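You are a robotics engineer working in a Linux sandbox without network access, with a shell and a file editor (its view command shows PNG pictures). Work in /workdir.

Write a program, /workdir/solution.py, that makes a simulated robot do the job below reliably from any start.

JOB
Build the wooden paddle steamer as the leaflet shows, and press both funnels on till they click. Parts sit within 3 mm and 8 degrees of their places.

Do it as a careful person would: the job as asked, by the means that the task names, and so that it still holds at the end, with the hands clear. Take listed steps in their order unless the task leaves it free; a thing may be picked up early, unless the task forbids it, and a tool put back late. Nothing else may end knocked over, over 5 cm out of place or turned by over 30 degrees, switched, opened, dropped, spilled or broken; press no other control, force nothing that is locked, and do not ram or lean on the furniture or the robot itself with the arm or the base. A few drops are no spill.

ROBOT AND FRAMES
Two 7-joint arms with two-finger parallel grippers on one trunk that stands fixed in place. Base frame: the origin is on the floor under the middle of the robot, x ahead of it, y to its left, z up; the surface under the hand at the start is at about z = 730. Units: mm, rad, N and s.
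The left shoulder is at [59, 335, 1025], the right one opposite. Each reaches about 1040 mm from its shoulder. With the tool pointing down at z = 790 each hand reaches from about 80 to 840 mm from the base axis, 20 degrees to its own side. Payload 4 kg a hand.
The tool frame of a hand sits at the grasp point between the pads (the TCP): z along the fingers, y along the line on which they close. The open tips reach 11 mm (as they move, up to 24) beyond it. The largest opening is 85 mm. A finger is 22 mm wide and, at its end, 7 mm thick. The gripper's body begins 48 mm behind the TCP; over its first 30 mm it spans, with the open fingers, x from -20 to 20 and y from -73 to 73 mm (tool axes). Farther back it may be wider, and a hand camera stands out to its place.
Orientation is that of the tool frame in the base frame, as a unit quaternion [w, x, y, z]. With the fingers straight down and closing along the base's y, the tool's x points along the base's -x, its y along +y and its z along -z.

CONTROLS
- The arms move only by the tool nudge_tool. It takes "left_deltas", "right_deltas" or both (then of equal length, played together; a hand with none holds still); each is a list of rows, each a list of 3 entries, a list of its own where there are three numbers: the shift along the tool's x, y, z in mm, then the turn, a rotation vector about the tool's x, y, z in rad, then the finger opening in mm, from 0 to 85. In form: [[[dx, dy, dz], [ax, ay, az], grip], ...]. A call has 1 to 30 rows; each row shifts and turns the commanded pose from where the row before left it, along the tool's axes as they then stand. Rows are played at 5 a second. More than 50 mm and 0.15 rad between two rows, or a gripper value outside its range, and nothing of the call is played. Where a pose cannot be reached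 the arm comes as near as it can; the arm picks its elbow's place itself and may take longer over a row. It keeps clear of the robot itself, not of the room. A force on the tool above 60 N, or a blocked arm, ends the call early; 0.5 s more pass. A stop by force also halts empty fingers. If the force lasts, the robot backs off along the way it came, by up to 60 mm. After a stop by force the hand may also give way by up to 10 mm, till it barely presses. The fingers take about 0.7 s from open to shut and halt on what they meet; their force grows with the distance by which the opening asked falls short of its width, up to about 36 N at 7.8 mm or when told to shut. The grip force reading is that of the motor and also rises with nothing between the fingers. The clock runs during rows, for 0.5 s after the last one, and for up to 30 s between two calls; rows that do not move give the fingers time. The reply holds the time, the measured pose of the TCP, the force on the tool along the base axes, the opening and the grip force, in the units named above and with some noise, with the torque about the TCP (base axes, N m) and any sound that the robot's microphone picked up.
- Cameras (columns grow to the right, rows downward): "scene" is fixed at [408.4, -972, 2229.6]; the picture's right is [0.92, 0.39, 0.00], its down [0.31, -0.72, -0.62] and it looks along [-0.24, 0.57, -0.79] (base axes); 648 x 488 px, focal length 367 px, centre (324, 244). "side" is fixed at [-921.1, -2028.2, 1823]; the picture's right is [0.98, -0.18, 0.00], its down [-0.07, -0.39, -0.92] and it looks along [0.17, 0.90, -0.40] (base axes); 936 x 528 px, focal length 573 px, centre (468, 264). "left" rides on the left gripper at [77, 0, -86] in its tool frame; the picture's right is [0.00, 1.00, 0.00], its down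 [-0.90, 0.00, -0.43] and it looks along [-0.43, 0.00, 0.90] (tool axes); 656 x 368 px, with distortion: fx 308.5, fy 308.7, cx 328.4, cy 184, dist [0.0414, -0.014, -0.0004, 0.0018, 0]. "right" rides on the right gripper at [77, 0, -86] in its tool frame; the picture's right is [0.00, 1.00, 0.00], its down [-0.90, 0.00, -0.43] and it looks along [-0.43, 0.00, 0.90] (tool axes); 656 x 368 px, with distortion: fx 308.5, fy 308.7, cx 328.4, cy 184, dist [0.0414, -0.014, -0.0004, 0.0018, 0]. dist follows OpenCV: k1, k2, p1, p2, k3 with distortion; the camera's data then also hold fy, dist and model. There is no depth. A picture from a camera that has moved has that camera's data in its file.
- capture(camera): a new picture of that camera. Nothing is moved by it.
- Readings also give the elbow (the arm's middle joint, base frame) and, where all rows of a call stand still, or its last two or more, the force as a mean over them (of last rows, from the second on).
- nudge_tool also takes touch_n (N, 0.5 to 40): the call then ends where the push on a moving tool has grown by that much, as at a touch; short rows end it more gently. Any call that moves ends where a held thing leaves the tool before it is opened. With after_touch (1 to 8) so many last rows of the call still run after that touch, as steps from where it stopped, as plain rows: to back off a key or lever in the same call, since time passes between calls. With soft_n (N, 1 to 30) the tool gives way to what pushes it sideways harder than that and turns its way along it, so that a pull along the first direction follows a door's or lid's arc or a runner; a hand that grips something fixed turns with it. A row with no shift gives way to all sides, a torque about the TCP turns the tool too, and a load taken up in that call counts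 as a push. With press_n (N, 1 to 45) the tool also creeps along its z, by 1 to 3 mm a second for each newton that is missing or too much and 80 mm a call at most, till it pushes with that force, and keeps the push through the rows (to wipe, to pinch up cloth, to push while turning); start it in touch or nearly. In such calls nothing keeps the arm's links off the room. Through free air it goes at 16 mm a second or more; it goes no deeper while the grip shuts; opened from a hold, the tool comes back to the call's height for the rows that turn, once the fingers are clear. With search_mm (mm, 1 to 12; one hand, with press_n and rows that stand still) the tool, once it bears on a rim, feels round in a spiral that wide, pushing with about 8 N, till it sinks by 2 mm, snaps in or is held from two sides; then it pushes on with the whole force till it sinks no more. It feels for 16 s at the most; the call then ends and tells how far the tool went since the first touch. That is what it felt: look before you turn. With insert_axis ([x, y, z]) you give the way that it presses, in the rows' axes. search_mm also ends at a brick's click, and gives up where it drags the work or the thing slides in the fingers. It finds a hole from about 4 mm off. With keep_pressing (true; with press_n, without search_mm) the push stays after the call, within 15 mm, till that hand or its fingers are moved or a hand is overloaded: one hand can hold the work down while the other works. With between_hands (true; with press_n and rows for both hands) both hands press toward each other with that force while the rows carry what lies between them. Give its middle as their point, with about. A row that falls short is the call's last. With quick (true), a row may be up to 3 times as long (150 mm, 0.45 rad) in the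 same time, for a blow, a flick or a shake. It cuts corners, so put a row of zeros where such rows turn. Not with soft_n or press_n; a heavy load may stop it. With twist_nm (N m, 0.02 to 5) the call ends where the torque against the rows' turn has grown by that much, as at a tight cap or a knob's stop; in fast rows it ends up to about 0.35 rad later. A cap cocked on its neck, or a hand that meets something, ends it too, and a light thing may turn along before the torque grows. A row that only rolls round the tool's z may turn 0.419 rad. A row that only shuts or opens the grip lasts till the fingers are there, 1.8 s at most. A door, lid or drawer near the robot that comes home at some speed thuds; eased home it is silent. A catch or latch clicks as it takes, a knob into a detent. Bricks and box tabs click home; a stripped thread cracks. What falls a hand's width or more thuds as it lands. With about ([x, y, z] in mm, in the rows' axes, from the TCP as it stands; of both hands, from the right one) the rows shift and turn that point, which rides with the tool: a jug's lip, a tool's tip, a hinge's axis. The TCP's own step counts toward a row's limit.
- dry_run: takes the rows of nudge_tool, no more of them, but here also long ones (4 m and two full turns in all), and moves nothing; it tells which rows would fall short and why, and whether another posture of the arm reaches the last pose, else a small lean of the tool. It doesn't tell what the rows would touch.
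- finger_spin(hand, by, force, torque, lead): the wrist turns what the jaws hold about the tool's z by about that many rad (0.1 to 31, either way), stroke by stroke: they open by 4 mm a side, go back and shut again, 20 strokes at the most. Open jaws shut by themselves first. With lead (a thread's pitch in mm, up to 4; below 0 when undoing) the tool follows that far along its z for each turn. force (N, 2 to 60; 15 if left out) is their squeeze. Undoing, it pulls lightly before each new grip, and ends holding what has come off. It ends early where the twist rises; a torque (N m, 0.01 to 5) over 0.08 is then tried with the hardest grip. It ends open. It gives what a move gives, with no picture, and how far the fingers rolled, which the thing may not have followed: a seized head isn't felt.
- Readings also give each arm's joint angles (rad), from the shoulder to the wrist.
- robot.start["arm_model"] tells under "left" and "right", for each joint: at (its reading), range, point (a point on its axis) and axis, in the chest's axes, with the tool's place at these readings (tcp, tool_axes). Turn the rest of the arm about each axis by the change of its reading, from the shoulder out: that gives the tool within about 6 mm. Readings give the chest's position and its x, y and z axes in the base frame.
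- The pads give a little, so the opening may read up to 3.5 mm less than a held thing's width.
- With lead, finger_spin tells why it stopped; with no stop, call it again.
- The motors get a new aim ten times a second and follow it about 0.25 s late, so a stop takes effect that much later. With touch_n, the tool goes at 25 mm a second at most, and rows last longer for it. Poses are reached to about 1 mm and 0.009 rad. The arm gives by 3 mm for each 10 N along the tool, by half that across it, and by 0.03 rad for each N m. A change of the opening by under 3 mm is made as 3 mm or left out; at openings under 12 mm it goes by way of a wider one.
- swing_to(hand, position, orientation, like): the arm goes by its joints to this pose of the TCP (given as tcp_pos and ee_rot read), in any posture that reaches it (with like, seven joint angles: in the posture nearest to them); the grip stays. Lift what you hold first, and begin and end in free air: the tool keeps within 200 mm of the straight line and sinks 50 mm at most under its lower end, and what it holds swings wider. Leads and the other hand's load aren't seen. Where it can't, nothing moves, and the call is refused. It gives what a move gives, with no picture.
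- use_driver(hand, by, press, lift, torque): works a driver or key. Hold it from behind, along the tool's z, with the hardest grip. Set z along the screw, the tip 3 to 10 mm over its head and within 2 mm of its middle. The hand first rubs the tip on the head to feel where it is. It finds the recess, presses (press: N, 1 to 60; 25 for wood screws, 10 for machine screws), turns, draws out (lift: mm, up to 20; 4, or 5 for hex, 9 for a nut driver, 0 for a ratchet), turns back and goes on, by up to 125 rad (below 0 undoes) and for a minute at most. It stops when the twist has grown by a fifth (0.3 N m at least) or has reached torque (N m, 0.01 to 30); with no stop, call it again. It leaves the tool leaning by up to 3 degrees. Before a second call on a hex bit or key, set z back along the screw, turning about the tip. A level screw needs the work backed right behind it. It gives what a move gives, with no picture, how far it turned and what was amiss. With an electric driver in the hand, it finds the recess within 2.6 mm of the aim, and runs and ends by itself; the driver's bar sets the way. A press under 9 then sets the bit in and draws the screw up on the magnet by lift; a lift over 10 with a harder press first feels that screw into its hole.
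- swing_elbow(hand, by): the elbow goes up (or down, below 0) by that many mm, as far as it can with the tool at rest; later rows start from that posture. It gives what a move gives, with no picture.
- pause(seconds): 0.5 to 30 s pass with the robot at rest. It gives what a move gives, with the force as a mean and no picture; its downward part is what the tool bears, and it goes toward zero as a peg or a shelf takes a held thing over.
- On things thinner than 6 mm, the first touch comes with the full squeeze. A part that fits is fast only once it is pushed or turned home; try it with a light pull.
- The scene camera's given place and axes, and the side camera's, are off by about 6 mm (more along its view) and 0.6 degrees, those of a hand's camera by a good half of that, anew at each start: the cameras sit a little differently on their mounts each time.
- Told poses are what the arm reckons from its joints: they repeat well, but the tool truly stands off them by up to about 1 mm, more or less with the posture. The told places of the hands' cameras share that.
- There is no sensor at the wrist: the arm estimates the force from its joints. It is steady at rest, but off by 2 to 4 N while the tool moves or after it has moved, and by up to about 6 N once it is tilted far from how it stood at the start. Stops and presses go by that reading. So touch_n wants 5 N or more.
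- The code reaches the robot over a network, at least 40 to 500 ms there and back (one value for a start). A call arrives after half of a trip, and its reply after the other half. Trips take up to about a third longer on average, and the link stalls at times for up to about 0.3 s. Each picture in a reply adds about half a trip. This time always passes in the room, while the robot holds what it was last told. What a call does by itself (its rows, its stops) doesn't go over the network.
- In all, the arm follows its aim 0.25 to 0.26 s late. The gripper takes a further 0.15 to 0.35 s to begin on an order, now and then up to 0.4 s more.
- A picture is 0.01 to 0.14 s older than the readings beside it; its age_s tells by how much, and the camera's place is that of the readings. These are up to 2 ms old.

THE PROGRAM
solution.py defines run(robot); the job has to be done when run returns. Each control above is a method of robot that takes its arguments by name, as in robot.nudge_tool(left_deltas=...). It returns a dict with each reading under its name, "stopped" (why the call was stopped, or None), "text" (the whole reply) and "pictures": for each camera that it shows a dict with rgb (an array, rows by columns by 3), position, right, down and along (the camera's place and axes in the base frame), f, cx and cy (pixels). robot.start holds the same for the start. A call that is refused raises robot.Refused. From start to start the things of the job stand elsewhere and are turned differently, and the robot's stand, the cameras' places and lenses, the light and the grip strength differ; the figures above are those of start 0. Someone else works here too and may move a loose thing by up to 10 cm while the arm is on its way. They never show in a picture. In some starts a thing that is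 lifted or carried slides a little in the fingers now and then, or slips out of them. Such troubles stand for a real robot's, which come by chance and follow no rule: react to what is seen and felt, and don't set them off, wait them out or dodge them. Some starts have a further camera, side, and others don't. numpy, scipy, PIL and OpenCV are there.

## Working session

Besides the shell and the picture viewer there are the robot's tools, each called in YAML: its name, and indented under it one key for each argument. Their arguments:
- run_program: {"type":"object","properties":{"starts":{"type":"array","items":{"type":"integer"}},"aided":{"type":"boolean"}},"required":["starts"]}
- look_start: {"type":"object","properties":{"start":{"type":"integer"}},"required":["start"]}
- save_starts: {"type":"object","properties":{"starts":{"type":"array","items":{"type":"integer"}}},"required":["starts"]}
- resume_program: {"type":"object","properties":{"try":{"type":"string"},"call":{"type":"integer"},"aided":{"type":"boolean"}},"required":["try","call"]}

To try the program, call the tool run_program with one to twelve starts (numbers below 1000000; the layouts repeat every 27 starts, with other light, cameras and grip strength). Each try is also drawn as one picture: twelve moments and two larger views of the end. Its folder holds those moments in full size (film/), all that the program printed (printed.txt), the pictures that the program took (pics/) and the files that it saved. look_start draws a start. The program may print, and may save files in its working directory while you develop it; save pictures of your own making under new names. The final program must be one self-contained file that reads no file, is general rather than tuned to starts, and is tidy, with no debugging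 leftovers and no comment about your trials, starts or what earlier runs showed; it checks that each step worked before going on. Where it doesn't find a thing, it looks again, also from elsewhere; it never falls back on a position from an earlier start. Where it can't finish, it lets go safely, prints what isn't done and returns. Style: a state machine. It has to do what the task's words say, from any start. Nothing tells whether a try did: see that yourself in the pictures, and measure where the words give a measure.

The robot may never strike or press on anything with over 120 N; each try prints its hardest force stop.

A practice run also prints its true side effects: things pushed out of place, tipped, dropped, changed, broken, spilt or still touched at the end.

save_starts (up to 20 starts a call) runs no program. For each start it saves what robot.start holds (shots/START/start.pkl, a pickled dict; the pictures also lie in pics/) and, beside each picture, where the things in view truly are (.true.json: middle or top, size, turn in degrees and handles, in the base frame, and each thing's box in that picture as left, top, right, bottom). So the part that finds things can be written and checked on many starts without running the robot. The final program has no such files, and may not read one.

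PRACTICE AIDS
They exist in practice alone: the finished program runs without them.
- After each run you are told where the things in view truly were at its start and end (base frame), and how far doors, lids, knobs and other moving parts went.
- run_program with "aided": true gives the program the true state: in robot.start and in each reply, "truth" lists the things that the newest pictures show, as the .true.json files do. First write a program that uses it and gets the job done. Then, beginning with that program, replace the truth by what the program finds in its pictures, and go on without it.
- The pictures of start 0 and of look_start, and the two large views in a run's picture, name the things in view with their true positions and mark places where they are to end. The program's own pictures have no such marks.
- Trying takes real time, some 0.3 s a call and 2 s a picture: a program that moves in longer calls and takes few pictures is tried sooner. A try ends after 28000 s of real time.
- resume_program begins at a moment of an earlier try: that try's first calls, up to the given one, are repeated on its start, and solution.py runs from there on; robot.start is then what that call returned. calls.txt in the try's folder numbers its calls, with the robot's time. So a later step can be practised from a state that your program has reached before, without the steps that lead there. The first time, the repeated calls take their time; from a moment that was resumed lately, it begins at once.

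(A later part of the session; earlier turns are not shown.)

```bash
cd /workdir && ls && wc -l src/* && cat src/c_view.py
```

```text
build.py
cache.py
cache12.pkl
cal5.pkl
cal5b.pkl
calls.py
colA.pkl
colB.pkl
colC.pkl
dev.py
e1.py
e10.py
e2.py
e3.py
e4.py
e5.py
e6.py
e7.py
e8.py
e9.py
ed.py
ex1.py
ex2.py
ex3.py
ex4.py
fin.py
hack.py
id1.py
id2.py
id3.py
id4.py
id5.py
id6.py
id7.py
id8.py
ident.py
lay.py
lg.py
lib0.py
marg.py
o1.txt
o2.py
o2.txt
o3.py
o4.py
o5.py
old_geom.py
old_view.py
paints.pkl
pic.py
pics
rep.py
rundir.py
runs
scenes17.pkl
shots
show.py
solution.py
src
src_v1
src_v2
src_v3
src_v4
start0
sub.py
t1.py
t10.py
t11.py
t12.py
t13.py
t14.py
t15.py
t16.py
t17.py
t18.py
t19.py
t2.py
t20.py
t21.py
t22.py
t23.py
t24.py
t25.py
t26.py
t27.py
t28.py
t29.py
t3.py
t30.py
t31.py
t32.py
t33.py
t34.py
t35.py
t36.py
t37.py
t38.py
t39.py
t4.py
t40.py
t41.py
t42.py
t43.py
t44.py
t45.py
t46.py
t5.py
t6.py
t7.py
t8.py
t9.py
tints.pkl
tools.py
tr.py
v
vw.py
   252 src/a_geom.py
   235 src/b_models.py
   366 src/c_view.py
   272 src/d_plan.py
   109 src/e_arm.py
   332 src/e_scene.py
   560 src/f_job.py
    77 src/z_dev.py
  2203 total


# ---------------------------------------------------------------- pictures

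# Each paint against the board's blue: log(red/green) and log(blue/green), their spreads, and the range of log brightness.
COLOURS = {
    "blue": ((0.0, 0.0), (0.07, 0.06), (-0.7, 0.4)),
    "white": ((0.3, -0.36), (0.085, 0.07), (0.2, 1.7)),
    "black": ((0.27, -0.24), (0.08, 0.07), (-2.2, -0.1)),
    "deck": ((0.52, -0.75), (0.1, 0.1), (0.1, 1.1)),
    "brown": ((0.56, -0.45), (0.09, 0.08), (-1.2, 0.0)),
    "wood": ((0.77, -1.0), (0.1, 0.14), (-1.0, 0.8)),
    "teak": ((0.82, -0.92), (0.11, 0.11), (-0.3, 0.8)),
    "yellow": ((0.71, -1.33), (0.12, 0.17), (-0.7, 0.7)),
    "red": ((1.5, -0.5), (0.3, 0.2), (-1.5, 0.0)),
    "green": ((-0.31, -0.56), (0.12, 0.08), (-1.2, 0.7)),
    "orange": ((1.17, -1.09), (0.17, 0.12), (-0.6, 0.8)),
}
HUES, HUE_SPREADS, SHADES = (np.array(column, np.float32) for column in zip(*COLOURS.values()))


def tints_of(rgb):
    """Hue and brightness with the camera's tone curve undone, so that shade leaves the hue alone."""
    rgb = np.clip(rgb, 0, 255)
    logs = np.log(rgb + 12) - 0.5 * np.log(285 - rgb)
    return np.dstack([logs[..., 0] - logs[..., 1], logs[..., 2] - logs[..., 1], logs.mean(2)])


def likeness(tints, colour):
    """From 0 to 1, how well tints fit the paints with these numbers."""
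    shade = tints[..., 2] - np.clip(tints[..., 2], SHADES[colour][..., 0], SHADES[colour][..., 1])
    misfit = (((tints[..., :2] - HUES[colour]) / HUE_SPREADS[colour]) ** 2).sum(-1) + (shade / 0.2) ** 2
    return 1 / (1 + (misfit / 6) ** 3)


def camera_frame(picture):
    axes = np.array([picture["right"], picture["down"], picture["along"]]).T
    return frame(picture["position"], Rotation.from_matrix(axes).as_matrix())


class View:
    """One picture of a hand camera, freed of distortion, with the pose of the hand that took it."""

    def __init__(self, picture, arm):
        self.arm, self.hand = arm, hand_shape(min(round(arm.width), FULL_OPENING))
        self.tool = camera_frame(picture) @ inv(arm.told_mount)
        self.focal = np.array([picture["f"], picture.get("fy", picture["f"])], float)
        self.centre = np.array([picture["cx"], picture["cy"]], float)
        raw = np.asarray(picture["rgb"], np.float32)
        self.size = raw.shape[1::-1]
        lens = np.array([[self.focal[0], 0, self.centre[0]], [0, self.focal[1], self.centre[1]], [0, 0, 1]])
        u, v = cv2.initUndistortRectifyMap(lens, np.array(picture.get("dist", np.zeros(5)), float), None, lens,
                                           self.size, cv2.CV_32FC1)
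        self.rgb = cv2.GaussianBlur(cv2.remap(raw, u, v, cv2.INTER_CUBIC, borderMode=cv2.BORDER_REPLICATE), (0, 0), 0.6)
        self.valid = (u > 3) & (v > 3) & (u < self.size[0] - 4) & (v < self.size[1] - 4)
        self.valid[[0, -1]] = self.valid[:, [0, -1]] = False
        tints = tints_of(self.rgb)
        board = (tints[..., 1] - tints[..., 0] > 0.21) & (tints[..., 1] > 0.08) & (tints[..., 2] > 1.2)
        if board.mean() > 0.02:
            arm.board_tint = np.median(tints[board], axis=0)
        self.tints = (tints - arm.board_tint).astype(np.float32)
        self.novelty = np.ones(self.valid.shape, np.float32)

    @property
    def camera(self):
        return self.tool @ self.arm.mount

    def pixels(self, C):
        """Pixels of points in the camera's frame."""
        return C[..., :2] / np.maximum(C[..., 2:], 1e-3) * self.focal + self.centre

    def project(self, P):
        return self.pixels(apply(inv(self.camera), P))

    def cells(self, uv):
        """Rows and columns of pixels; what lies outside the picture goes to its border, which is not valid."""
        return tuple((np.clip(uv[..., i], 0, self.size[i] - 1) + 0.5).astype(int) for i in (1, 0))

    def in_sight(self, P, others):
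        """Which points are in the picture and hidden neither by the hand nor by the others."""
        seen = self.valid[self.cells(self.project(P))]
        eye = self.camera[:3, 3]
        for shape, pose in [(self.hand, self.tool)] + list(others):
            k = np.flatnonzero(seen)
            into = inv(pose)
            seen[k] = ~shape.hides(apply(into, eye), apply(into, P[k]))
        return seen

    def edges(self, shape, T, others=()):
        """Numbers of the shape's edge points that are in plain sight."""
        sight = unit(apply(inv(T), self.camera[:3, 3]) - shape.points)
        a, b = (sight * shape.n1).sum(1), (sight * shape.n2).sum(1)
        k = np.flatnonzero((a * b < 0) | (shape.sharp & (a > 0.12) & (b > 0.12)))
        if shape is self.hand:
            return k
        return k[self.in_sight(apply(T, shape.points[k]), [(shape, T)] + list(others))]

    def measure(self, shape, T, k, reach):
        """For edge points: their places, the pixels they move across their edge for 1 mm along each base
        axis, how many pixels off the picture's nearest edge lies, and how much that edge counts."""
        camera = self.camera
        P = apply(T, shape.points[k])
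        C = apply(inv(camera), P)
        uv = self.pixels(C)
        along = unit(self.project(P + 0.1 * shape.tangents[k] @ T[:3, :3].T) - uv)
        normal = along[:, ::-1] * (1, -1)
        g = normal * self.focal / C[:, 2:]
        pull = np.c_[g, -(g * C[:, :2]).sum(1) / C[:, 2]] @ camera[:3, :3].T

        steps = np.arange(-reach - 1.5, reach + 1.6, 0.5)
        line = uv[:, None] + normal[:, None] * steps[:, None]
        profile = 0
        for side in (-1, 0, 1):
            q = (line + side * along[:, None]).astype(np.float32)
            profile = profile + cv2.remap(self.rgb, q[..., 0], q[..., 1], cv2.INTER_CUBIC,
                                          borderMode=cv2.BORDER_REPLICATE) / 3
        level = profile[:, 2:].mean(2) + profile[:, :-2].mean(2)
        slope = np.linalg.norm(profile[:, 2:] - profile[:, :-2], axis=2) * np.sqrt(200 / (abs(level) + 50))
        before, middle, after = slope[:, :-2], slope[:, 1:-1], slope[:, 2:]
        merit = ((middle >= before) & (middle > after)) * np.minimum(middle, 50)
        best = (merit * np.exp(-0.5 * (steps[2:-2] / (0.7 * reach)) ** 2)).argmax(1)
        pick = np.arange(len(k)), best
        bend = np.minimum(before[pick] - 2 * middle[pick] + after[pick], -1e-6)
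        offset = steps[2:-2][best] + np.clip(0.25 * (before[pick] - after[pick]) / bend, -0.5, 0.5)
        return P, pull, offset, np.clip((merit[pick] - 6) / 20, 0, 1)

    def outline(self, C):
        return cv2.convexHull(np.clip(self.pixels(C), -5000, 5000).round().astype(np.int32))

    def cover(self, things):
        """The pixels that these shapes cover, at their poses."""
        mask = np.zeros(self.valid.shape, np.uint8)
        for shape, pose in things:
            into = inv(self.camera) @ pose
            for corners, *_ in shape.solids:
                C = apply(into, corners)
                if C[:, 2].min() > 5:
                    cv2.fillConvexPoly(mask, self.outline(C), 1)
        return cv2.dilate(mask, np.ones((5, 5), np.uint8)) > 0

    def discount(self, things):
        """Let the pixels count less that show just what these shapes would show there."""
        paints = np.full(self.valid.shape, -1, np.int16)
        for shape, pose in sorted(things, key=lambda thing: thing[1][2, 3]):
            into = inv(self.camera) @ pose
            for corners, normal, colour in shape.faces:
                C = apply(into, corners)
                if C[:, 2].min() > 5 and C[0] @ into[:3, :3] @ normal < 0:
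                    cv2.fillConvexPoly(paints, self.outline(C), list(COLOURS).index(colour))
        self.novelty = (1 - 0.5 * (paints >= 0) * likeness(self.tints, paints)).astype(np.float32)

    @cached_property
    def grain(self):
        """The direction of the edges, as doubled angles, with a length of up to 1."""
        gx, gy = (cv2.Sobel(self.rgb, -1, *order, scale=0.125) for order in ((1, 0), (0, 1)))
        field = np.dstack([(gy * gy - gx * gx).sum(2), -2 * (gx * gy).sum(2)])
        field *= 100 / (abs(self.rgb.mean(2, keepdims=True)) + 25)
        length = np.linalg.norm(field, axis=2, keepdims=True) + 1e-3
        return field / length * np.clip((np.sqrt(length) - 6) / 14, 0, 1)


def edge_weights(shape, k, offset, strength, reach):
    return shape.weights[k] * strength / (1 + (offset / (0.25 * reach)) ** 2) / 1.5


def fit(shape, T, views, others, spread, reaches=(6, 4, 3, 2, 2), axes=np.eye(3), about=None):
    """Lay the shape's edges onto those of the pictures. spread is how far T may be off, in shifts along and
    turns about the given axes. Returns the pose and the covariance of its shift and turn in the base frame."""
    about = apply(T, shape.middle) if about is None else about
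    both = np.kron(np.eye(2), axes)
    prior = both @ np.diag(np.asarray(spread, float) ** -2) @ both.T
    change, pose = np.zeros(6), T
    for i, reach in enumerate(reaches):
        if i % 2 == 0:
            seen = [view.edges(shape, pose, others) for view in views]
        A, b = prior.copy(), -prior @ change
        for view, k in zip(views, seen):
            if len(k):
                P, pull, offset, strength = view.measure(shape, pose, k, reach)
                J = np.c_[pull, np.cross(P - about - change[:3], pull)]
                weight = edge_weights(shape, k, offset, strength, reach)
                A, b = A + J.T @ (J * weight[:, None]), b + J.T @ (weight * offset)
        change = change + np.linalg.solve(A, b)
        pose = twisted(T, change, about)
    return pose, np.linalg.inv(A)


def outlined(shape, T, view, others):
    """For the edge points in sight: how well the picture shows an edge there, and how much each counts."""
    k = view.edges(shape, T, others)
    if not len(k):
        return np.zeros((2, 0))
    _, _, offset, strength = view.measure(shape, T, k, 2)
    sight = apply(inv(T), view.camera[:3, 3]) - shape.points[k]
    plain = ((sight * shape.n1[k]).sum(1) * (sight * shape.n2[k]).sum(1) < 0) | shape.painted[k]
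    return (abs(offset) < 1.0) * strength, shape.weights[k] * (0.2 + plain)


def agreement(shape, T, view, others):
    """How well the picture bears a pose out, from 0 to 1, and the share of the shape that it shows."""
    P, normals, colours = shape.paint
    sight = unit(apply(inv(T), view.camera[:3, 3]) - P)
    weight = np.maximum((sight * normals).sum(1), 0)
    facing = np.flatnonzero((weight > 0.1) & ~shape.hides(apply(inv(T), view.camera[:3, 3]), P))
    seen = facing[view.in_sight(apply(T, P[facing]), others)]
    edged, counts = outlined(shape, T, view, others)
    if len(seen) < 5 or len(edged) < 5:
        return 0.0, 0.0
    cells = view.cells(view.project(apply(T, P[seen])))
    painted = np.average(likeness(view.tints[cells], colours[seen]) * view.novelty[cells], weights=weight[seen])
    return painted * np.average(edged, weights=counts), weight[seen].sum() / weight[facing].sum()


def shifts_in_picture(view, step, count):
    """A square grid of shifts across the camera's line of sight."""
    grid = step * np.arange(-count, count + 1)
    return [view.camera[:3, :2] @ shift for shift in product(grid, grid)]


def resting(shape, R, x, y, floor):
    """The pose in which the shape, turned by R, has its middle over (x, y) and rests at this height."""
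    middle = R @ shape.middle
    return frame((x - middle[0], y - middle[1], floor - (shape.corners @ R[2]).min()), R)


def rough_scores(view, shape, attitudes, spots, step, taken):
    """How well each of these attitudes on each of these spots fits the picture's colours and edges."""
    into, scores = inv(view.camera), np.zeros((len(attitudes), len(spots)), np.float32)
    C = apply(into, spots + EZ * min(shape.radius, 25) / 2)
    free = (view.valid & ~view.cover([(view.hand, view.tool)] + taken)).astype(np.float32)
    inside = np.flatnonzero((C[:, 2] > 40) & (abs(view.pixels(C) - view.centre) < np.array(view.size) / 2 + 30).all(1))
    if not len(inside):
        return scores
    C = C[inside]
    blur = max(1.0, 0.45 * step * view.focal[0] / np.median(C[:, 2]))
    P, normals, colours = (a[:90] for a in shape.paint)
    used, colours = np.unique(colours, return_inverse=True)
    painted = np.stack([cv2.GaussianBlur(likeness(view.tints, c) * view.novelty * free, (0, 0), blur) for c in used], -1)
    grain = cv2.GaussianBlur(view.grain * free[..., None], (0, 0), blur) * (0.6 + 0.7 * blur)
    reach = int(0.3 * min(shape.radius, 60) * view.focal[0] / np.median(C[:, 2])) * 2 + 1
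    inside = inside[cv2.dilate(painted.max(2), np.ones((reach, reach)))[view.cells(view.pixels(C))] > 0.4]
    k = np.random.default_rng(0).permutation(np.flatnonzero(~shape.buried))
    k = np.r_[k[shape.sharp[k]][:110], k[~shape.sharp[k]][:110]]
    share = np.where(shape.sharp[k], shape.weights[shape.sharp].sum() / max(shape.sharp[k].sum(), 1),
                     shape.weights[~shape.sharp].sum() / max((~shape.sharp[k]).sum(), 1)).astype(np.float32)
    origins = apply(into, spots[inside]).astype(np.float32)
    for i, R in enumerate(attitudes):
        pose = frame(R=into[:3, :3]) @ resting(shape, R, 0, 0, 0)

        def turned(vectors):
            return (vectors @ pose[:3, :3].T).astype(np.float32)

        def facing(points, directions):
            return -(origins @ turned(directions).T + (points * turned(directions)).sum(1))

        def mean(values, weights, cells):
            seen = free[cells] * weights
            return (values * seen).sum(1) / (0.7 * seen.sum(1) + 0.3 * weights.sum(1) + 1e-6)

        points = apply(pose, P).astype(np.float32)
        cells = view.cells(view.pixels(origins[:, None] + points))
        colour = mean(painted[cells + (colours,)], np.maximum(facing(points, normals), 0), cells)
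        points, tangents = apply(pose, shape.points[k]).astype(np.float32), turned(shape.tangents[k])
        a, b = facing(points, shape.n1[k]), facing(points, shape.n2[k])
        C = origins[:, None] + points
        cells = view.cells(view.pixels(C))
        dx, dy = (tangents[:, j] - C[..., j] / C[..., 2] * tangents[:, 2] for j in (0, 1))
        field = grain[cells]
        along = (field[..., 0] * (dx * dx - dy * dy) + field[..., 1] * 2 * dx * dy) / (dx * dx + dy * dy + 1e-6)
        outline = mean(np.minimum(along, 0.8), share * ((a * b < 0) + 0.5 * (shape.sharp[k] & (a > 0) & (b > 0))), cells)
        scores[i, inside] = colour * (outline + 0.05)
    return scores


def guesses(views, shape, attitudes, spots, step, taken, count):
    """The poses, out of these attitudes on these spots, that best fit the pictures."""
    scores, found = sum(rough_scores(view, shape, attitudes, spots, step, taken) for view in views), []
    while len(found) < count and scores.max() > 0.03:
        i, j = np.unravel_index(scores.argmax(), scores.shape)
        found.append(resting(shape, attitudes[i], *spots[j]))
        alike = np.array([np.trace(R.T @ attitudes[i]) > 2.8 for R in attitudes])
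        distance = np.linalg.norm(spots - spots[j], axis=1)
        scores[np.ix_(alike, distance < 3 * step)] = 0
        scores[:, distance < shape.radius / 2] *= 0.8
    return found


def aim_flag(pose, views, others):
    """An upright flagstaff's pose, turned about its pole to where the pictures show its flag."""
    P, normals, colours = FLAG.paint

    def redness(turn):
        T, total = pose @ yawed(turn), 0
        for view, seen in zip(views, [view.in_sight(apply(T, P[:150]), others) for view in views]):
            sight = apply(inv(T), view.camera[:3, 3]) - P[:150]
            area = np.maximum((sight * normals[:150]).sum(1), 0) / np.linalg.norm(sight, axis=1) ** 3
            total += (area * seen) @ (likeness(view.tints[view.cells(view.project(apply(T, P[:150])))], colours[0]) - 0.15)
        return total

    def whole(turn):
        return sum(agreement(FLAGSTAFF.shape, pose @ yawed(turn), view, others)[0] for view in views)

    turn = max(np.radians(np.arange(-180, 180, 6)), key=redness)
    if redness(turn) > 1.3 * max(redness(0), 0) and whole(turn) > 0.8 * whole(0):
        pose = pose @ yawed(turn)
    flag = fit(FLAG, pose, views, others, (0.5, 0.5, 1, 0.002, 0.002, 0.15), (4, 3, 2, 2), about=apply(pose, FLAG.middle * EZ))[0]
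    return pose @ yawed(yaw_of(inv(pose) @ flag))


def find_foot(pose, views, others):
    """A capstan's pose, turned end over end if need be: its ends differ only by the dark hole in its foot."""
    height, evidence = CAPSTAN.shape.corners[:, 2].max(), 0
    for view, end in product(views, (-1, 1)):
        P = apply(pose, at(np.vstack([circle(1.5, n=8), circle(6.2, n=16)]), height * (end > 0)))
        sight = view.camera[:3, 3] - P[0]
        facing = unit(sight) @ pose[:3, 2]
        if end * facing > 0.15 and view.in_sight(P, others).all():
            shade = view.tints[view.cells(view.project(P))][:, 2]
            evidence += (np.median(shade[:8]) - np.median(shade[8:]) + 0.35) * facing / (sight @ sight)
    return pose if evidence >= 0 else pose @ frame(height * EZ, rot(np.pi * EX))


def find_pads(arm, views):
    """Shift the camera on the hand to where its pictures show the finger pads."""
    view, spread = views[-1], (2, 2, 2, 0.001, 0.001, 0.001)

    def tried(shift):
        pose = fit(view.hand, shifted(view.tool, shift), [view], [], spread, (5, 4, 3, 2))[0]
        held = inv(view.tool) @ pose
        return sum(np.dot(*outlined(v.hand, v.tool @ held, v, [])) for v in views), held

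    shifts = [shift + depth * view.camera[:3, 2] for shift in shifts_in_picture(view, 2.7, 3) for depth in range(-15, 16, 5)]
    held = max(map(tried, shifts), key=rating)[1]
    arm.mount = inv(held) @ arm.mount


def calibrate(arm, views, shape, T):
    """Find how the camera truly sits on the hand, from pictures of one thing and of the finger pads.
    Returns the thing's pose."""
    loose = np.array([8, 8, 8, 0.04, 0.04, 0.04])
    wobble = np.diag([0.4, 0.4, 0.4, 0.001, 0.001, 0.001]) ** 2
    pad_error = np.diag([0.5, 0.2, 0.5, 0.01, 0.02, 0.01]) ** 2
    find_pads(arm, views)
    for count in (1, 1, 0):
        A = np.diag(1 / np.r_[20, 20, 5, 0.003, 0.003, 0.1, 5, 5, 5, 0.02, 0.02, 0.02] ** 2)
        b = np.zeros(12)
        b[3:5] = -A[3, 3] * rotvec(T[:3, :3] @ rot(-EZ * yaw_of(T)))[:2]
        for view in views:
            R, middle = view.tool[:3, :3], apply(T, shape.middle)
            both = np.kron(np.eye(2), R)
            fits = [fit(shape, shifted(T, shift), [view], [], loose, (7, 5, 3, 2) if count else (2, 2))
                    for shift in shifts_in_picture(view, 5, count)]
            thing = max(fits, key=lambda entry: agreement(shape, entry[0], view, [])[0])
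            pads = fit(view.hand, view.tool, [view], [], loose, (3, 2, 2), about=view.tool[:3, 3])
            for (seen, spread), pose, about, own, error in (
                    (thing, T, middle, 1, wobble),
                    (pads, view.tool, view.tool[:3, 3], 0, len(views) * both @ pad_error @ both.T)):
                change = np.r_[apply(seen @ inv(pose), about) - about, rotvec(seen[:3, :3] @ pose[:3, :3].T)]
                lever = np.cross(R.T, about - view.tool[:3, 3]).T
                J = np.c_[own * np.eye(6), -np.block([[R, lever], [0 * R, R]])]
                weight = np.linalg.inv(spread + error)
                A, b = A + J.T @ weight @ J, b + J.T @ weight @ change
        step = np.linalg.solve(A, b)
        T = twisted(T, step[:6], apply(T, shape.middle))
        arm.mount = twisted(arm.mount, step[6:], np.zeros(3))
    return T
```

```bash
cd /workdir && cat src/e_scene.py
```

```text
# ---------------------------------------------------------------- what stands where

# How far a pose may be off: shifts along and turns about the base axes.
SLIGHT = (1.5, 1.5, 0.7, 0.002, 0.002, 0.008)
STANDING = (4, 4, 0.7, 0.004, 0.004, 0.08)
LEANING = (4, 4, 3, 0.08, 0.08, 0.08)

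# Ratings of a pose. FAINT will do for a thing that has just been seen and now lies in the hand's shade.
SURE, FOUND, GONE, FAINT = 0.45, 0.27, 0.17, 0.08

# What to look for, the easiest first, and how many there are.
KIT = {SALOON: 1, WHEELHOUSE: 1, FUNNEL: 2, PADDLE_BOX: 2, CAPSTAN: 1, LIFEBOAT: 1, SUN_DECK: 1, HOLDER: 1, MAST: 1,
       FLAGSTAFF: 1}

STROKE = 45


class Thing:
    """One thing on the table. seat is its pose in the hull's frame, once it is in its place."""

    def __init__(self, kind, pose=None):
        self.kind, self.pose, self.spread = kind, pose, STANDING
        self.seat, self.clicked, self.pushes = None, False, 0

    @property
    def item(self):
        return self.kind.shape, self.pose

    @property
    def middle(self):
        return apply(self.pose, self.kind.shape.middle)

    def like_poses(self):
        """Its poses that look the same and differ by turns about the vertical."""
        return self.pose @ self.kind.turns if abs(self.pose[2, 2]) > UPRIGHT else [self.kind.usual(self.pose)]


class Scene:
    """The things on the table, as the pictures showed them."""

    def __init__(self):
        self.things, self.ghosts = [], []
        self.board = self.hull = None
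        self.least_merit = FOUND

    def of(self, kind):
        return [thing for thing in self.things if thing.kind is kind]

    def loose(self, kind):
        return [thing for thing in self.of(kind) if thing.seat is None]

    def seated(self):
        return [thing for thing in self.things if thing.seat is not None]

    def missing(self):
        return [kind for kind, count in KIT.items() if len(self.of(kind)) < count]

    def open_steps(self):
        """The leaflet's steps that are not done, each with its empty places."""
        steps = [[(kind, frame(seat)) for kind, seat in step
                  if not any(np.allclose(seat, thing.seat[:3, 3], atol=1) for thing in self.seated())] for step in STEPS]
        return [step for step in steps if step]

    def items(self, *without):
        return [thing.item for thing in self.things if thing not in without]

    def screens(self, thing, pose):
        """What may hide a thing at this pose; the hull takes its parts along."""
        riders = self.seated() if thing is self.hull else []
        return self.items(thing, self.board, *riders) + [(rider.kind.shape, pose @ rider.seat) for rider in riders]

    def move(self, thing, pose):
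        thing.pose = pose
        if thing not in self.things:
            self.things.append(thing)
        if thing is self.hull:
            for rider in self.seated():
                rider.pose = pose @ rider.seat

    def forget(self, thing):
        self.things.remove(thing)
        self.ghosts.append(thing)

    def note_seat(self, part):
        """Count a part as in its place if its pose says so."""
        kind = part.kind
        for seat in (seat for step in self.open_steps() for other, seat in step if other is kind):
            turn = yaw_of(inv(self.hull.pose @ seat) @ part.pose)
            seat = seat @ yawed(np.round(turn * kind.fold / (2 * np.pi)) * 2 * np.pi / kind.fold if kind.fold else turn)
            off = inv(self.hull.pose @ seat) @ part.pose
            note("   seat", kind.name, show(off))  #D
            if np.hypot(*off[:2, 3]) < 3 and abs(off[2, 3]) < 3.5 and off[2, 2] > UPRIGHT and abs(yaw_of(off)) < 0.08:
                part.seat, part.pose = seat, self.hull.pose @ seat

    # ---- following what is known

    def rate(self, thing, pose, views):
        """How well the pictures bear a pose out, near ones counting more, and the most that one of them shows."""
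        shape, screens = thing.kind.shape, self.screens(thing, pose)
        poses = [fit(shape, pose, [view], screens, SLIGHT, (3, 2))[0] if len(views) > 1 else pose for view in views]
        scores, shares = np.array([agreement(shape, T, view, screens) for T, view in zip(poses, views)]).T
        weights = shares / [np.sum((view.camera[:3, 3] - pose[:3, 3]) ** 2) for view in views]
        return scores @ weights / (weights.sum() + 1e-12), shares.max()

    def tried(self, thing, start, views, spread, reaches=(6, 4, 3, 2, 2)):
        """Fit a thing from a pose on; returns its rating and the pose."""
        pose = fit(thing.kind.shape, start, views, self.screens(thing, start), spread, reaches)[0]
        if thing.kind is FLAGSTAFF and pose[2, 2] > 0.98:
            pose = aim_flag(pose, views, self.screens(thing, pose))
        if thing.kind is CAPSTAN:
            pose = find_foot(pose, views, self.screens(thing, pose))
        return *self.rate(thing, pose, views), pose

    def check(self, thing, views, spread=None, least=GONE):
        """Fit a thing anew, near where it was. Returns whether it may still be there."""
        spread = thing.spread if spread is None else spread
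        score, share, pose = self.tried(thing, thing.pose, views, np.minimum(spread, STANDING))
        if share < 0.03:
            return True
        if score < SURE or np.greater(spread, STANDING).any():
            shifts = shifts_in_picture(views[0], 1.5 * spread[0], 1)
            other = max((self.tried(thing, shifted(thing.pose, shift * (1, 1, 0)), views, spread) for shift in shifts), key=rating)
            if other[0] > score + 0.08:
                score, share, pose = other
        note("   check", thing.kind.name, round(score, 2), round(share, 2), show(inv(thing.pose) @ pose))  #D
        if score > least:
            self.move(thing, pose)
        return score > least or share < (0.12 if thing is self.hull else 0.4)

    def review(self, views):
        """Fit anew what the pictures show of the loose things, and forget those that are gone."""
        if not self.check(self.hull, views, least=FOUND):
            self.search(self.hull, views, (self.hull.pose, 160, 160))
        for thing in [thing for kind in KIT for thing in self.loose(kind)]:
            if not self.check(thing, views):
                self.forget(thing)

    # ---- finding what is not

    def find_board(self, views):
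        """The blue oblong on the table; its y axis points away from the robot."""
        top = TABLE + BOARD_THICKNESS
        found = []
        for view in views:
            blue = ((likeness(view.tints, 0) > 0.6) & view.valid).astype(np.uint8)
            _, labels, stats, _ = cv2.connectedComponentsWithStats(cv2.morphologyEx(blue, cv2.MORPH_OPEN, np.ones((3, 3))))
            if len(stats) > 1 and stats[1:, 4].max() > 0.02 * blue.size:
                v, u = np.nonzero(labels == 1 + stats[1:, 4].argmax())
                rays = np.c_[(np.c_[u, v] - view.centre) / view.focal, np.ones(len(u))] @ view.camera[:3, :3].T
                found.append((view.camera[:3, 3] + rays * (top - view.camera[2, 3]) / rays[:, 2:])[:, :2])
        if found:
            middle, sides, turn = cv2.minAreaRect(np.vstack(found).astype(np.float32))
            note("board", np.round(middle), np.round(sides), round(turn))  #D
            if abs(np.sort(sides)[::-1] - np.ptp(BOARD.shape.corners, axis=0)[:2]).max() < 40:
                pose = planar(*middle, top, np.radians((turn + 90 * (sides[1] > sides[0])) % 180 - 180))
                self.board = Thing(BOARD)
                self.move(self.board, fit(BOARD.shape, pose, views, [], (15, 15, 0.5, 0.002, 0.002, 0.03), (8, 5, 3, 2))[0])

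    def candidates(self, thing, views, area, attitudes, on, swing):
        """Rated poses of a thing that rests in one of these attitudes within an area (pose, half length, half width),
        on the table, the board or the things named by on, turned from the area's axes by no more than swing."""
        kind, shape, (middle, *halves) = thing.kind, thing.kind.shape, area
        leaning, uprightness = attitudes is kind.slants, attitudes[0][2, 2]
        step = 3.0 if kind.peg else np.clip(shape.radius / 9, 4, 16)
        x, y = np.meshgrid(*(np.arange(-half, half + 0.1, step) for half in halves))
        grid = apply(middle, np.c_[x.ravel(), y.ravel(), np.zeros(x.size)])
        floors = [Terrain([base.item for base in (self.board, *bases)], middle[:3, 3], np.hypot(*halves) + 10, 3.0, (0,))
                  for bases in [on] + [[], [self.hull]] * leaning]
        spots = np.unique(np.vstack([grid - floor.gaps(grid) * EZ for floor in floors]).round(1), axis=0)
        spots[:, 2] -= kind.peg * (uprightness > UPRIGHT)
        fold = kind.fold if abs(uprightness) > UPRIGHT else 1
        count = 2 * int(np.ceil(swing * shape.radius / ((2.0 if leaning else 1.3) * step * max(fold, 1))))
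        yaws = np.linspace(-swing / fold, swing / fold, count, endpoint=False) if fold else [0]
        turns = [rot(EZ * (yaw_of(middle) + yaw)) @ attitude for yaw, attitude in product(yaws, attitudes)]
        taken = self.items(thing, self.board, *on, *self.seated() * (thing is self.hull))
        spread = (step, step, 4, 0.15, 0.15, 0.15) if leaning else (step, step, 1.0, 0.004, 0.004, step / shape.radius)
        for group in [views] if leaning else [[view] for view in views]:
            poses = guesses(group, shape, turns, spots, step, taken, 16 if len(spots) < 200 or leaning else 4)
            if poses and fold == 1 and swing == np.pi:
                poses.append(twisted(poses[0], np.r_[0, 0, 0, np.pi * EZ], apply(poses[0], shape.middle)))
            for pose in poses:
                scale = group[0].focal[0] / np.linalg.norm(apply(pose, shape.middle) - group[0].camera[:3, 3])
                reaches = np.maximum(max(4, 1.2 * step * scale) * np.array([1, 0.7, 0.4, 0.25, 0, 0]), 2)
                yield self.tried(thing, pose, group, spread, reaches)

    def merit(self, thing, score, share, pose):
        """A rating, lowered where little is seen, the thing is not upright, lies within another
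        or was sought there in vain."""
        kind, points = thing.kind, thing.kind.shape.paint[0][:100]
        doubts = sum(ghost.kind is kind and np.linalg.norm(ghost.middle - apply(pose, kind.shape.middle)) < 8
                     and angle(ghost.pose[:3, 2], pose[:3, 2]) < 0.3 for ghost in self.ghosts)
        within = sum(shape.holds(apply(inv(T) @ pose, points[points[:, 2] >= 0]), 3).mean() for shape, T in self.items(thing))
        return score * min(1, share / 0.7) * 0.75 ** (doubts + 10 * within) * (1 if pose[2, 2] > UPRIGHT else 0.88)

    def shortlist(self, thing, views, ways, swing):
        """The best few candidates for each way to rest."""
        for way in ways:
            best = []
            for *_, pose in sorted(self.candidates(thing, views, *way, swing), key=lambda entry: -self.merit(thing, *entry)):
                if len(best) < 4 and not any(np.less(apart(pose, other), (5, 0.15)).all() for other in best):
                    best.append(pose)
            yield from best

    def weighed(self, thing, start, views):
        """The merit and the pose of a thing that rests flat, fitted to all pictures."""
        score, share, pose = self.tried(thing, start, views, STANDING)
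        return self.merit(thing, score, share, pose), pose

    def leant(self, thing, start, views):
        """The same for a thing that may lean anyhow, fitted again from poses round the best one."""
        best = self.tried(thing, start, views, LEANING, (8, 6, 4, 3, 2, 2))
        for sign, step in product((1, -1, 1, -1) * int(best[0] > GONE), np.diag((3, 3, 3, 0.12, 0.12, 0.12))):
            start = twisted(best[2], sign * step, apply(best[2], thing.kind.shape.middle))
            best = max(best, self.tried(thing, start, views, LEANING, (3, 2, 2, 2)), key=rating)
        return 0.85 * self.merit(thing, *best), best[2]

    def leanings(self, thing, views, rated, supports):
        """More rated poses: where a part may have tipped onto another, hang on its pins or lean near the rated ones."""
        kind, places = thing.kind, []
        ground = Terrain(self.items(), self.hull.middle, 700, 2.0, (0,))
        starts = [start for _, pose in rated[:4] for start in (pose, settled(kind.shape, pose, ground))]
        starts += [shifted(self.hull.pose @ seat, EZ * z) for step in self.open_steps()[:1] for other, seat in step
                   if other is kind for z in np.arange(0, kind.depth + 4, 5)]
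        found = [self.leant(thing, pose, views) for pose in starts]
        for place in [apply(pose, kind.shape.middle) for _, pose in rated]:
            if len(places) == 3 or max(map(rating, rated + found)) > SURE:
                break
            if all(np.hypot(*(place - other)[:2]) > 30 for other in places):
                places.append(place)
                ways = [((frame(place), 27, 27), kind.slants, supports)]
                found += [self.leant(thing, pose, views) for pose in self.shortlist(thing, views, ways, np.pi)]
        return found

    def search(self, thing, views, area, tumbled=False, swing=np.pi):
        """Look for a thing within an area; if tumbled, it may also lie or lean anyhow. Returns whether it was found."""
        kind = thing.kind
        supports = [other for other in self.things if other.kind in (HULL, SALOON, SUN_DECK, HOLDER)] * tumbled
        for view in views:
            view.discount([support.item for support in supports if support.kind is not HOLDER])
        if kind.peg:
            ways = [((holder.pose, 42, 6), [np.eye(3)], [holder]) for holder in self.of(HOLDER)]
        else:
            ways = [(area, [np.eye(3)], supports)]
        ways += [(area, [attitude], supports) for attitude in kind.attitudes if tumbled and attitude[2, 2] < UPRIGHT]
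        rated = [self.weighed(thing, pose, views) for pose in self.shortlist(thing, views, ways, swing)]
        if tumbled:
            rated += self.leanings(thing, views, sorted(rated, key=rating, reverse=True), supports)
        merit, pose = max(rated, key=rating, default=(0, None))
        note("search", kind.name, np.sort([m for m, _ in rated])[::-1][:7])  #D
        if merit < self.least_merit:
            return False
        note("   found", show(pose), "up", pose[2, :3])  #D
        thing.spread = LEANING if tumbled else STANDING
        self.move(thing, pose)
        return True

    def find_parts(self, views, area, tumbled=False):
        """Look for all that is missing."""
        for kind in self.missing():
            while kind in self.missing() and self.search(Thing(kind), views, area, tumbled and kind is not HOLDER):
                continue

    # ---- making room

    def surroundings(self, *things):
        return np.vstack([apply(pose, shape.surface[::5]) for shape, pose in self.items(*things, self.board)])

    def strokes(self, arms, thing, sides, asides):
        """How shut fingers can push a thing, from so many sides and so far off its middle. Yields the way
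        that the thing will go, and for that way the options: a price, the arm, its first pose and its shift."""
        shape, moving = thing.kind.shape, [thing] + self.seated() * (thing is self.hull)
        points, centre = apply(thing.pose, shape.surface[::3]), apply(thing.pose, shape.mass_centre)
        whole, ground = (Terrain(self.items(*without), centre, 340 + shape.radius, 1.0, (3,)) for without in ([], moving))
        for turn, aside in product(yawed(yaw_of(thing.pose)) @ even_turns(sides), asides):
            ahead, left, options = turn[:3, 0], turn[:3, 1], []
            line = centre + aside * np.ptp(points @ left) * left
            strip = points[abs((points - line) @ left) < 8]
            if not len(strip):
                continue
            depths = (strip - line) @ ahead
            tip = np.r_[line[:2] + (depths.min() - 18) * ahead[:2], strip[depths < depths.min() + 6, 2].max() - 10]
            for quarter, lean in product(range(4), [(0, 0, 0), *at(circle(0.3, n=6), 0)]):
                R = attitude(yaw_of(turn) + quarter * np.pi / 2, lean)
                start = frame(tip - R[:, 2] * tip_reach(0), R)
                hand = apply(start, hand_shape(0).surface)
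                gaps = [whole.gaps(hand).min()] + [ground.gaps(hand + far * ahead).min() for far in range(9, STROKE + 1, 9)]
                lift = max(0, 2 - min(gaps))
                price = 0.4 * lift + 3 * abs(aside) + 3 * np.linalg.norm(lean)
                poses = np.array([shifted(start, lift * EZ + far * ahead) for far in (0, STROKE)])
                options += [(price + strain(arm, poses, 0).max(), arm, poses[0], STROKE * ahead) for arm in arms if lift < 7]
            offsets = (points - tip) * (1, 1, 0)
            yield unit(offsets[np.linalg.norm(offsets, axis=1).argmin()]), options

    def pushes(self, arms, part):
        """The strokes that push a part into the open, into reach or onto its foot, or the hull away from it.
        Each has what it gains taken off its price, and ends with the thing that it pushes."""
        points, others, hull = apply(part.pose, part.kind.shape.surface[::9]), KDTree(self.surroundings(part)), self.hull

        def room(way, most=np.inf):
            return sum(min(others.query(points + far * way)[0].min(), most, 30) for far in (8, 16, 28, 40)) / 8

        found = []
        for way, options in self.strokes(arms, part, 16, (0, -0.4, 0.4)):
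            rights_it = part.kind is SALOON and part.pose[:3, 2] @ way < -0.9
            found.append((room(way) + 5 * rights_it + 0.01 * way @ (EASY_REACH - part.middle), options, part))
        if points[:, 2].min() < hull.pose[2, 3] + 5 and not hull.pushes:
            rest = KDTree(self.surroundings(part, hull, *self.seated())).query(points)[0].min()
            found += [(room(-way, rest), options, hull) for way, options in self.strokes(arms, hull, 4, (0,))]
        return [(price - gain, *rest, thing) for gain, options, thing in found for price, *rest in options if np.isfinite(price)]

    def free_spots(self, part):
        """A few spots on and before the board, far from each other and from all but this part."""
        radius, (length, width) = min(part.kind.shape.radius, 40), BOARD.shape.corners.max(0)[:2]
        grid = np.array(list(product(np.arange(-length, length, 20), np.arange(-width - 100, width, 20), [0])))
        inside = np.minimum(length - abs(grid[:, 0]), width - abs(grid[:, 1]))
        spots = apply(self.board.pose, grid) - np.outer(inside < 0, BOARD_THICKNESS * EZ)
        room = KDTree(self.surroundings(part)[:, :2]).query(spots[:, :2])[0] - radius
        merit = np.minimum(room, 70) + 25 * (inside > 0) - 0.05 * np.linalg.norm(spots - part.middle, axis=1)
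        merit[(room < 15) | (abs(inside) < radius + 5)] = -np.inf
        found = []
        while len(found) < 4 and np.isfinite(merit.max()):
            found.append(spots[merit.argmax()])
            merit[np.linalg.norm(spots - found[-1], axis=1) < 130] = -np.inf
        return found

    def free_poses(self, part, spot, attitude):
        """The poses in which a part would rest on a spot in this attitude, clear of all else."""
        shape, ground = part.kind.shape, Terrain(self.items(part), spot, 150, 2.0, (8,))
        poses = [resting(shape, turn[:3, :3] @ attitude, *spot) for turn in even_turns(24)]
        return [pose for pose in poses if ground.gaps(apply(pose, shape.surface)).min() > -3]
```

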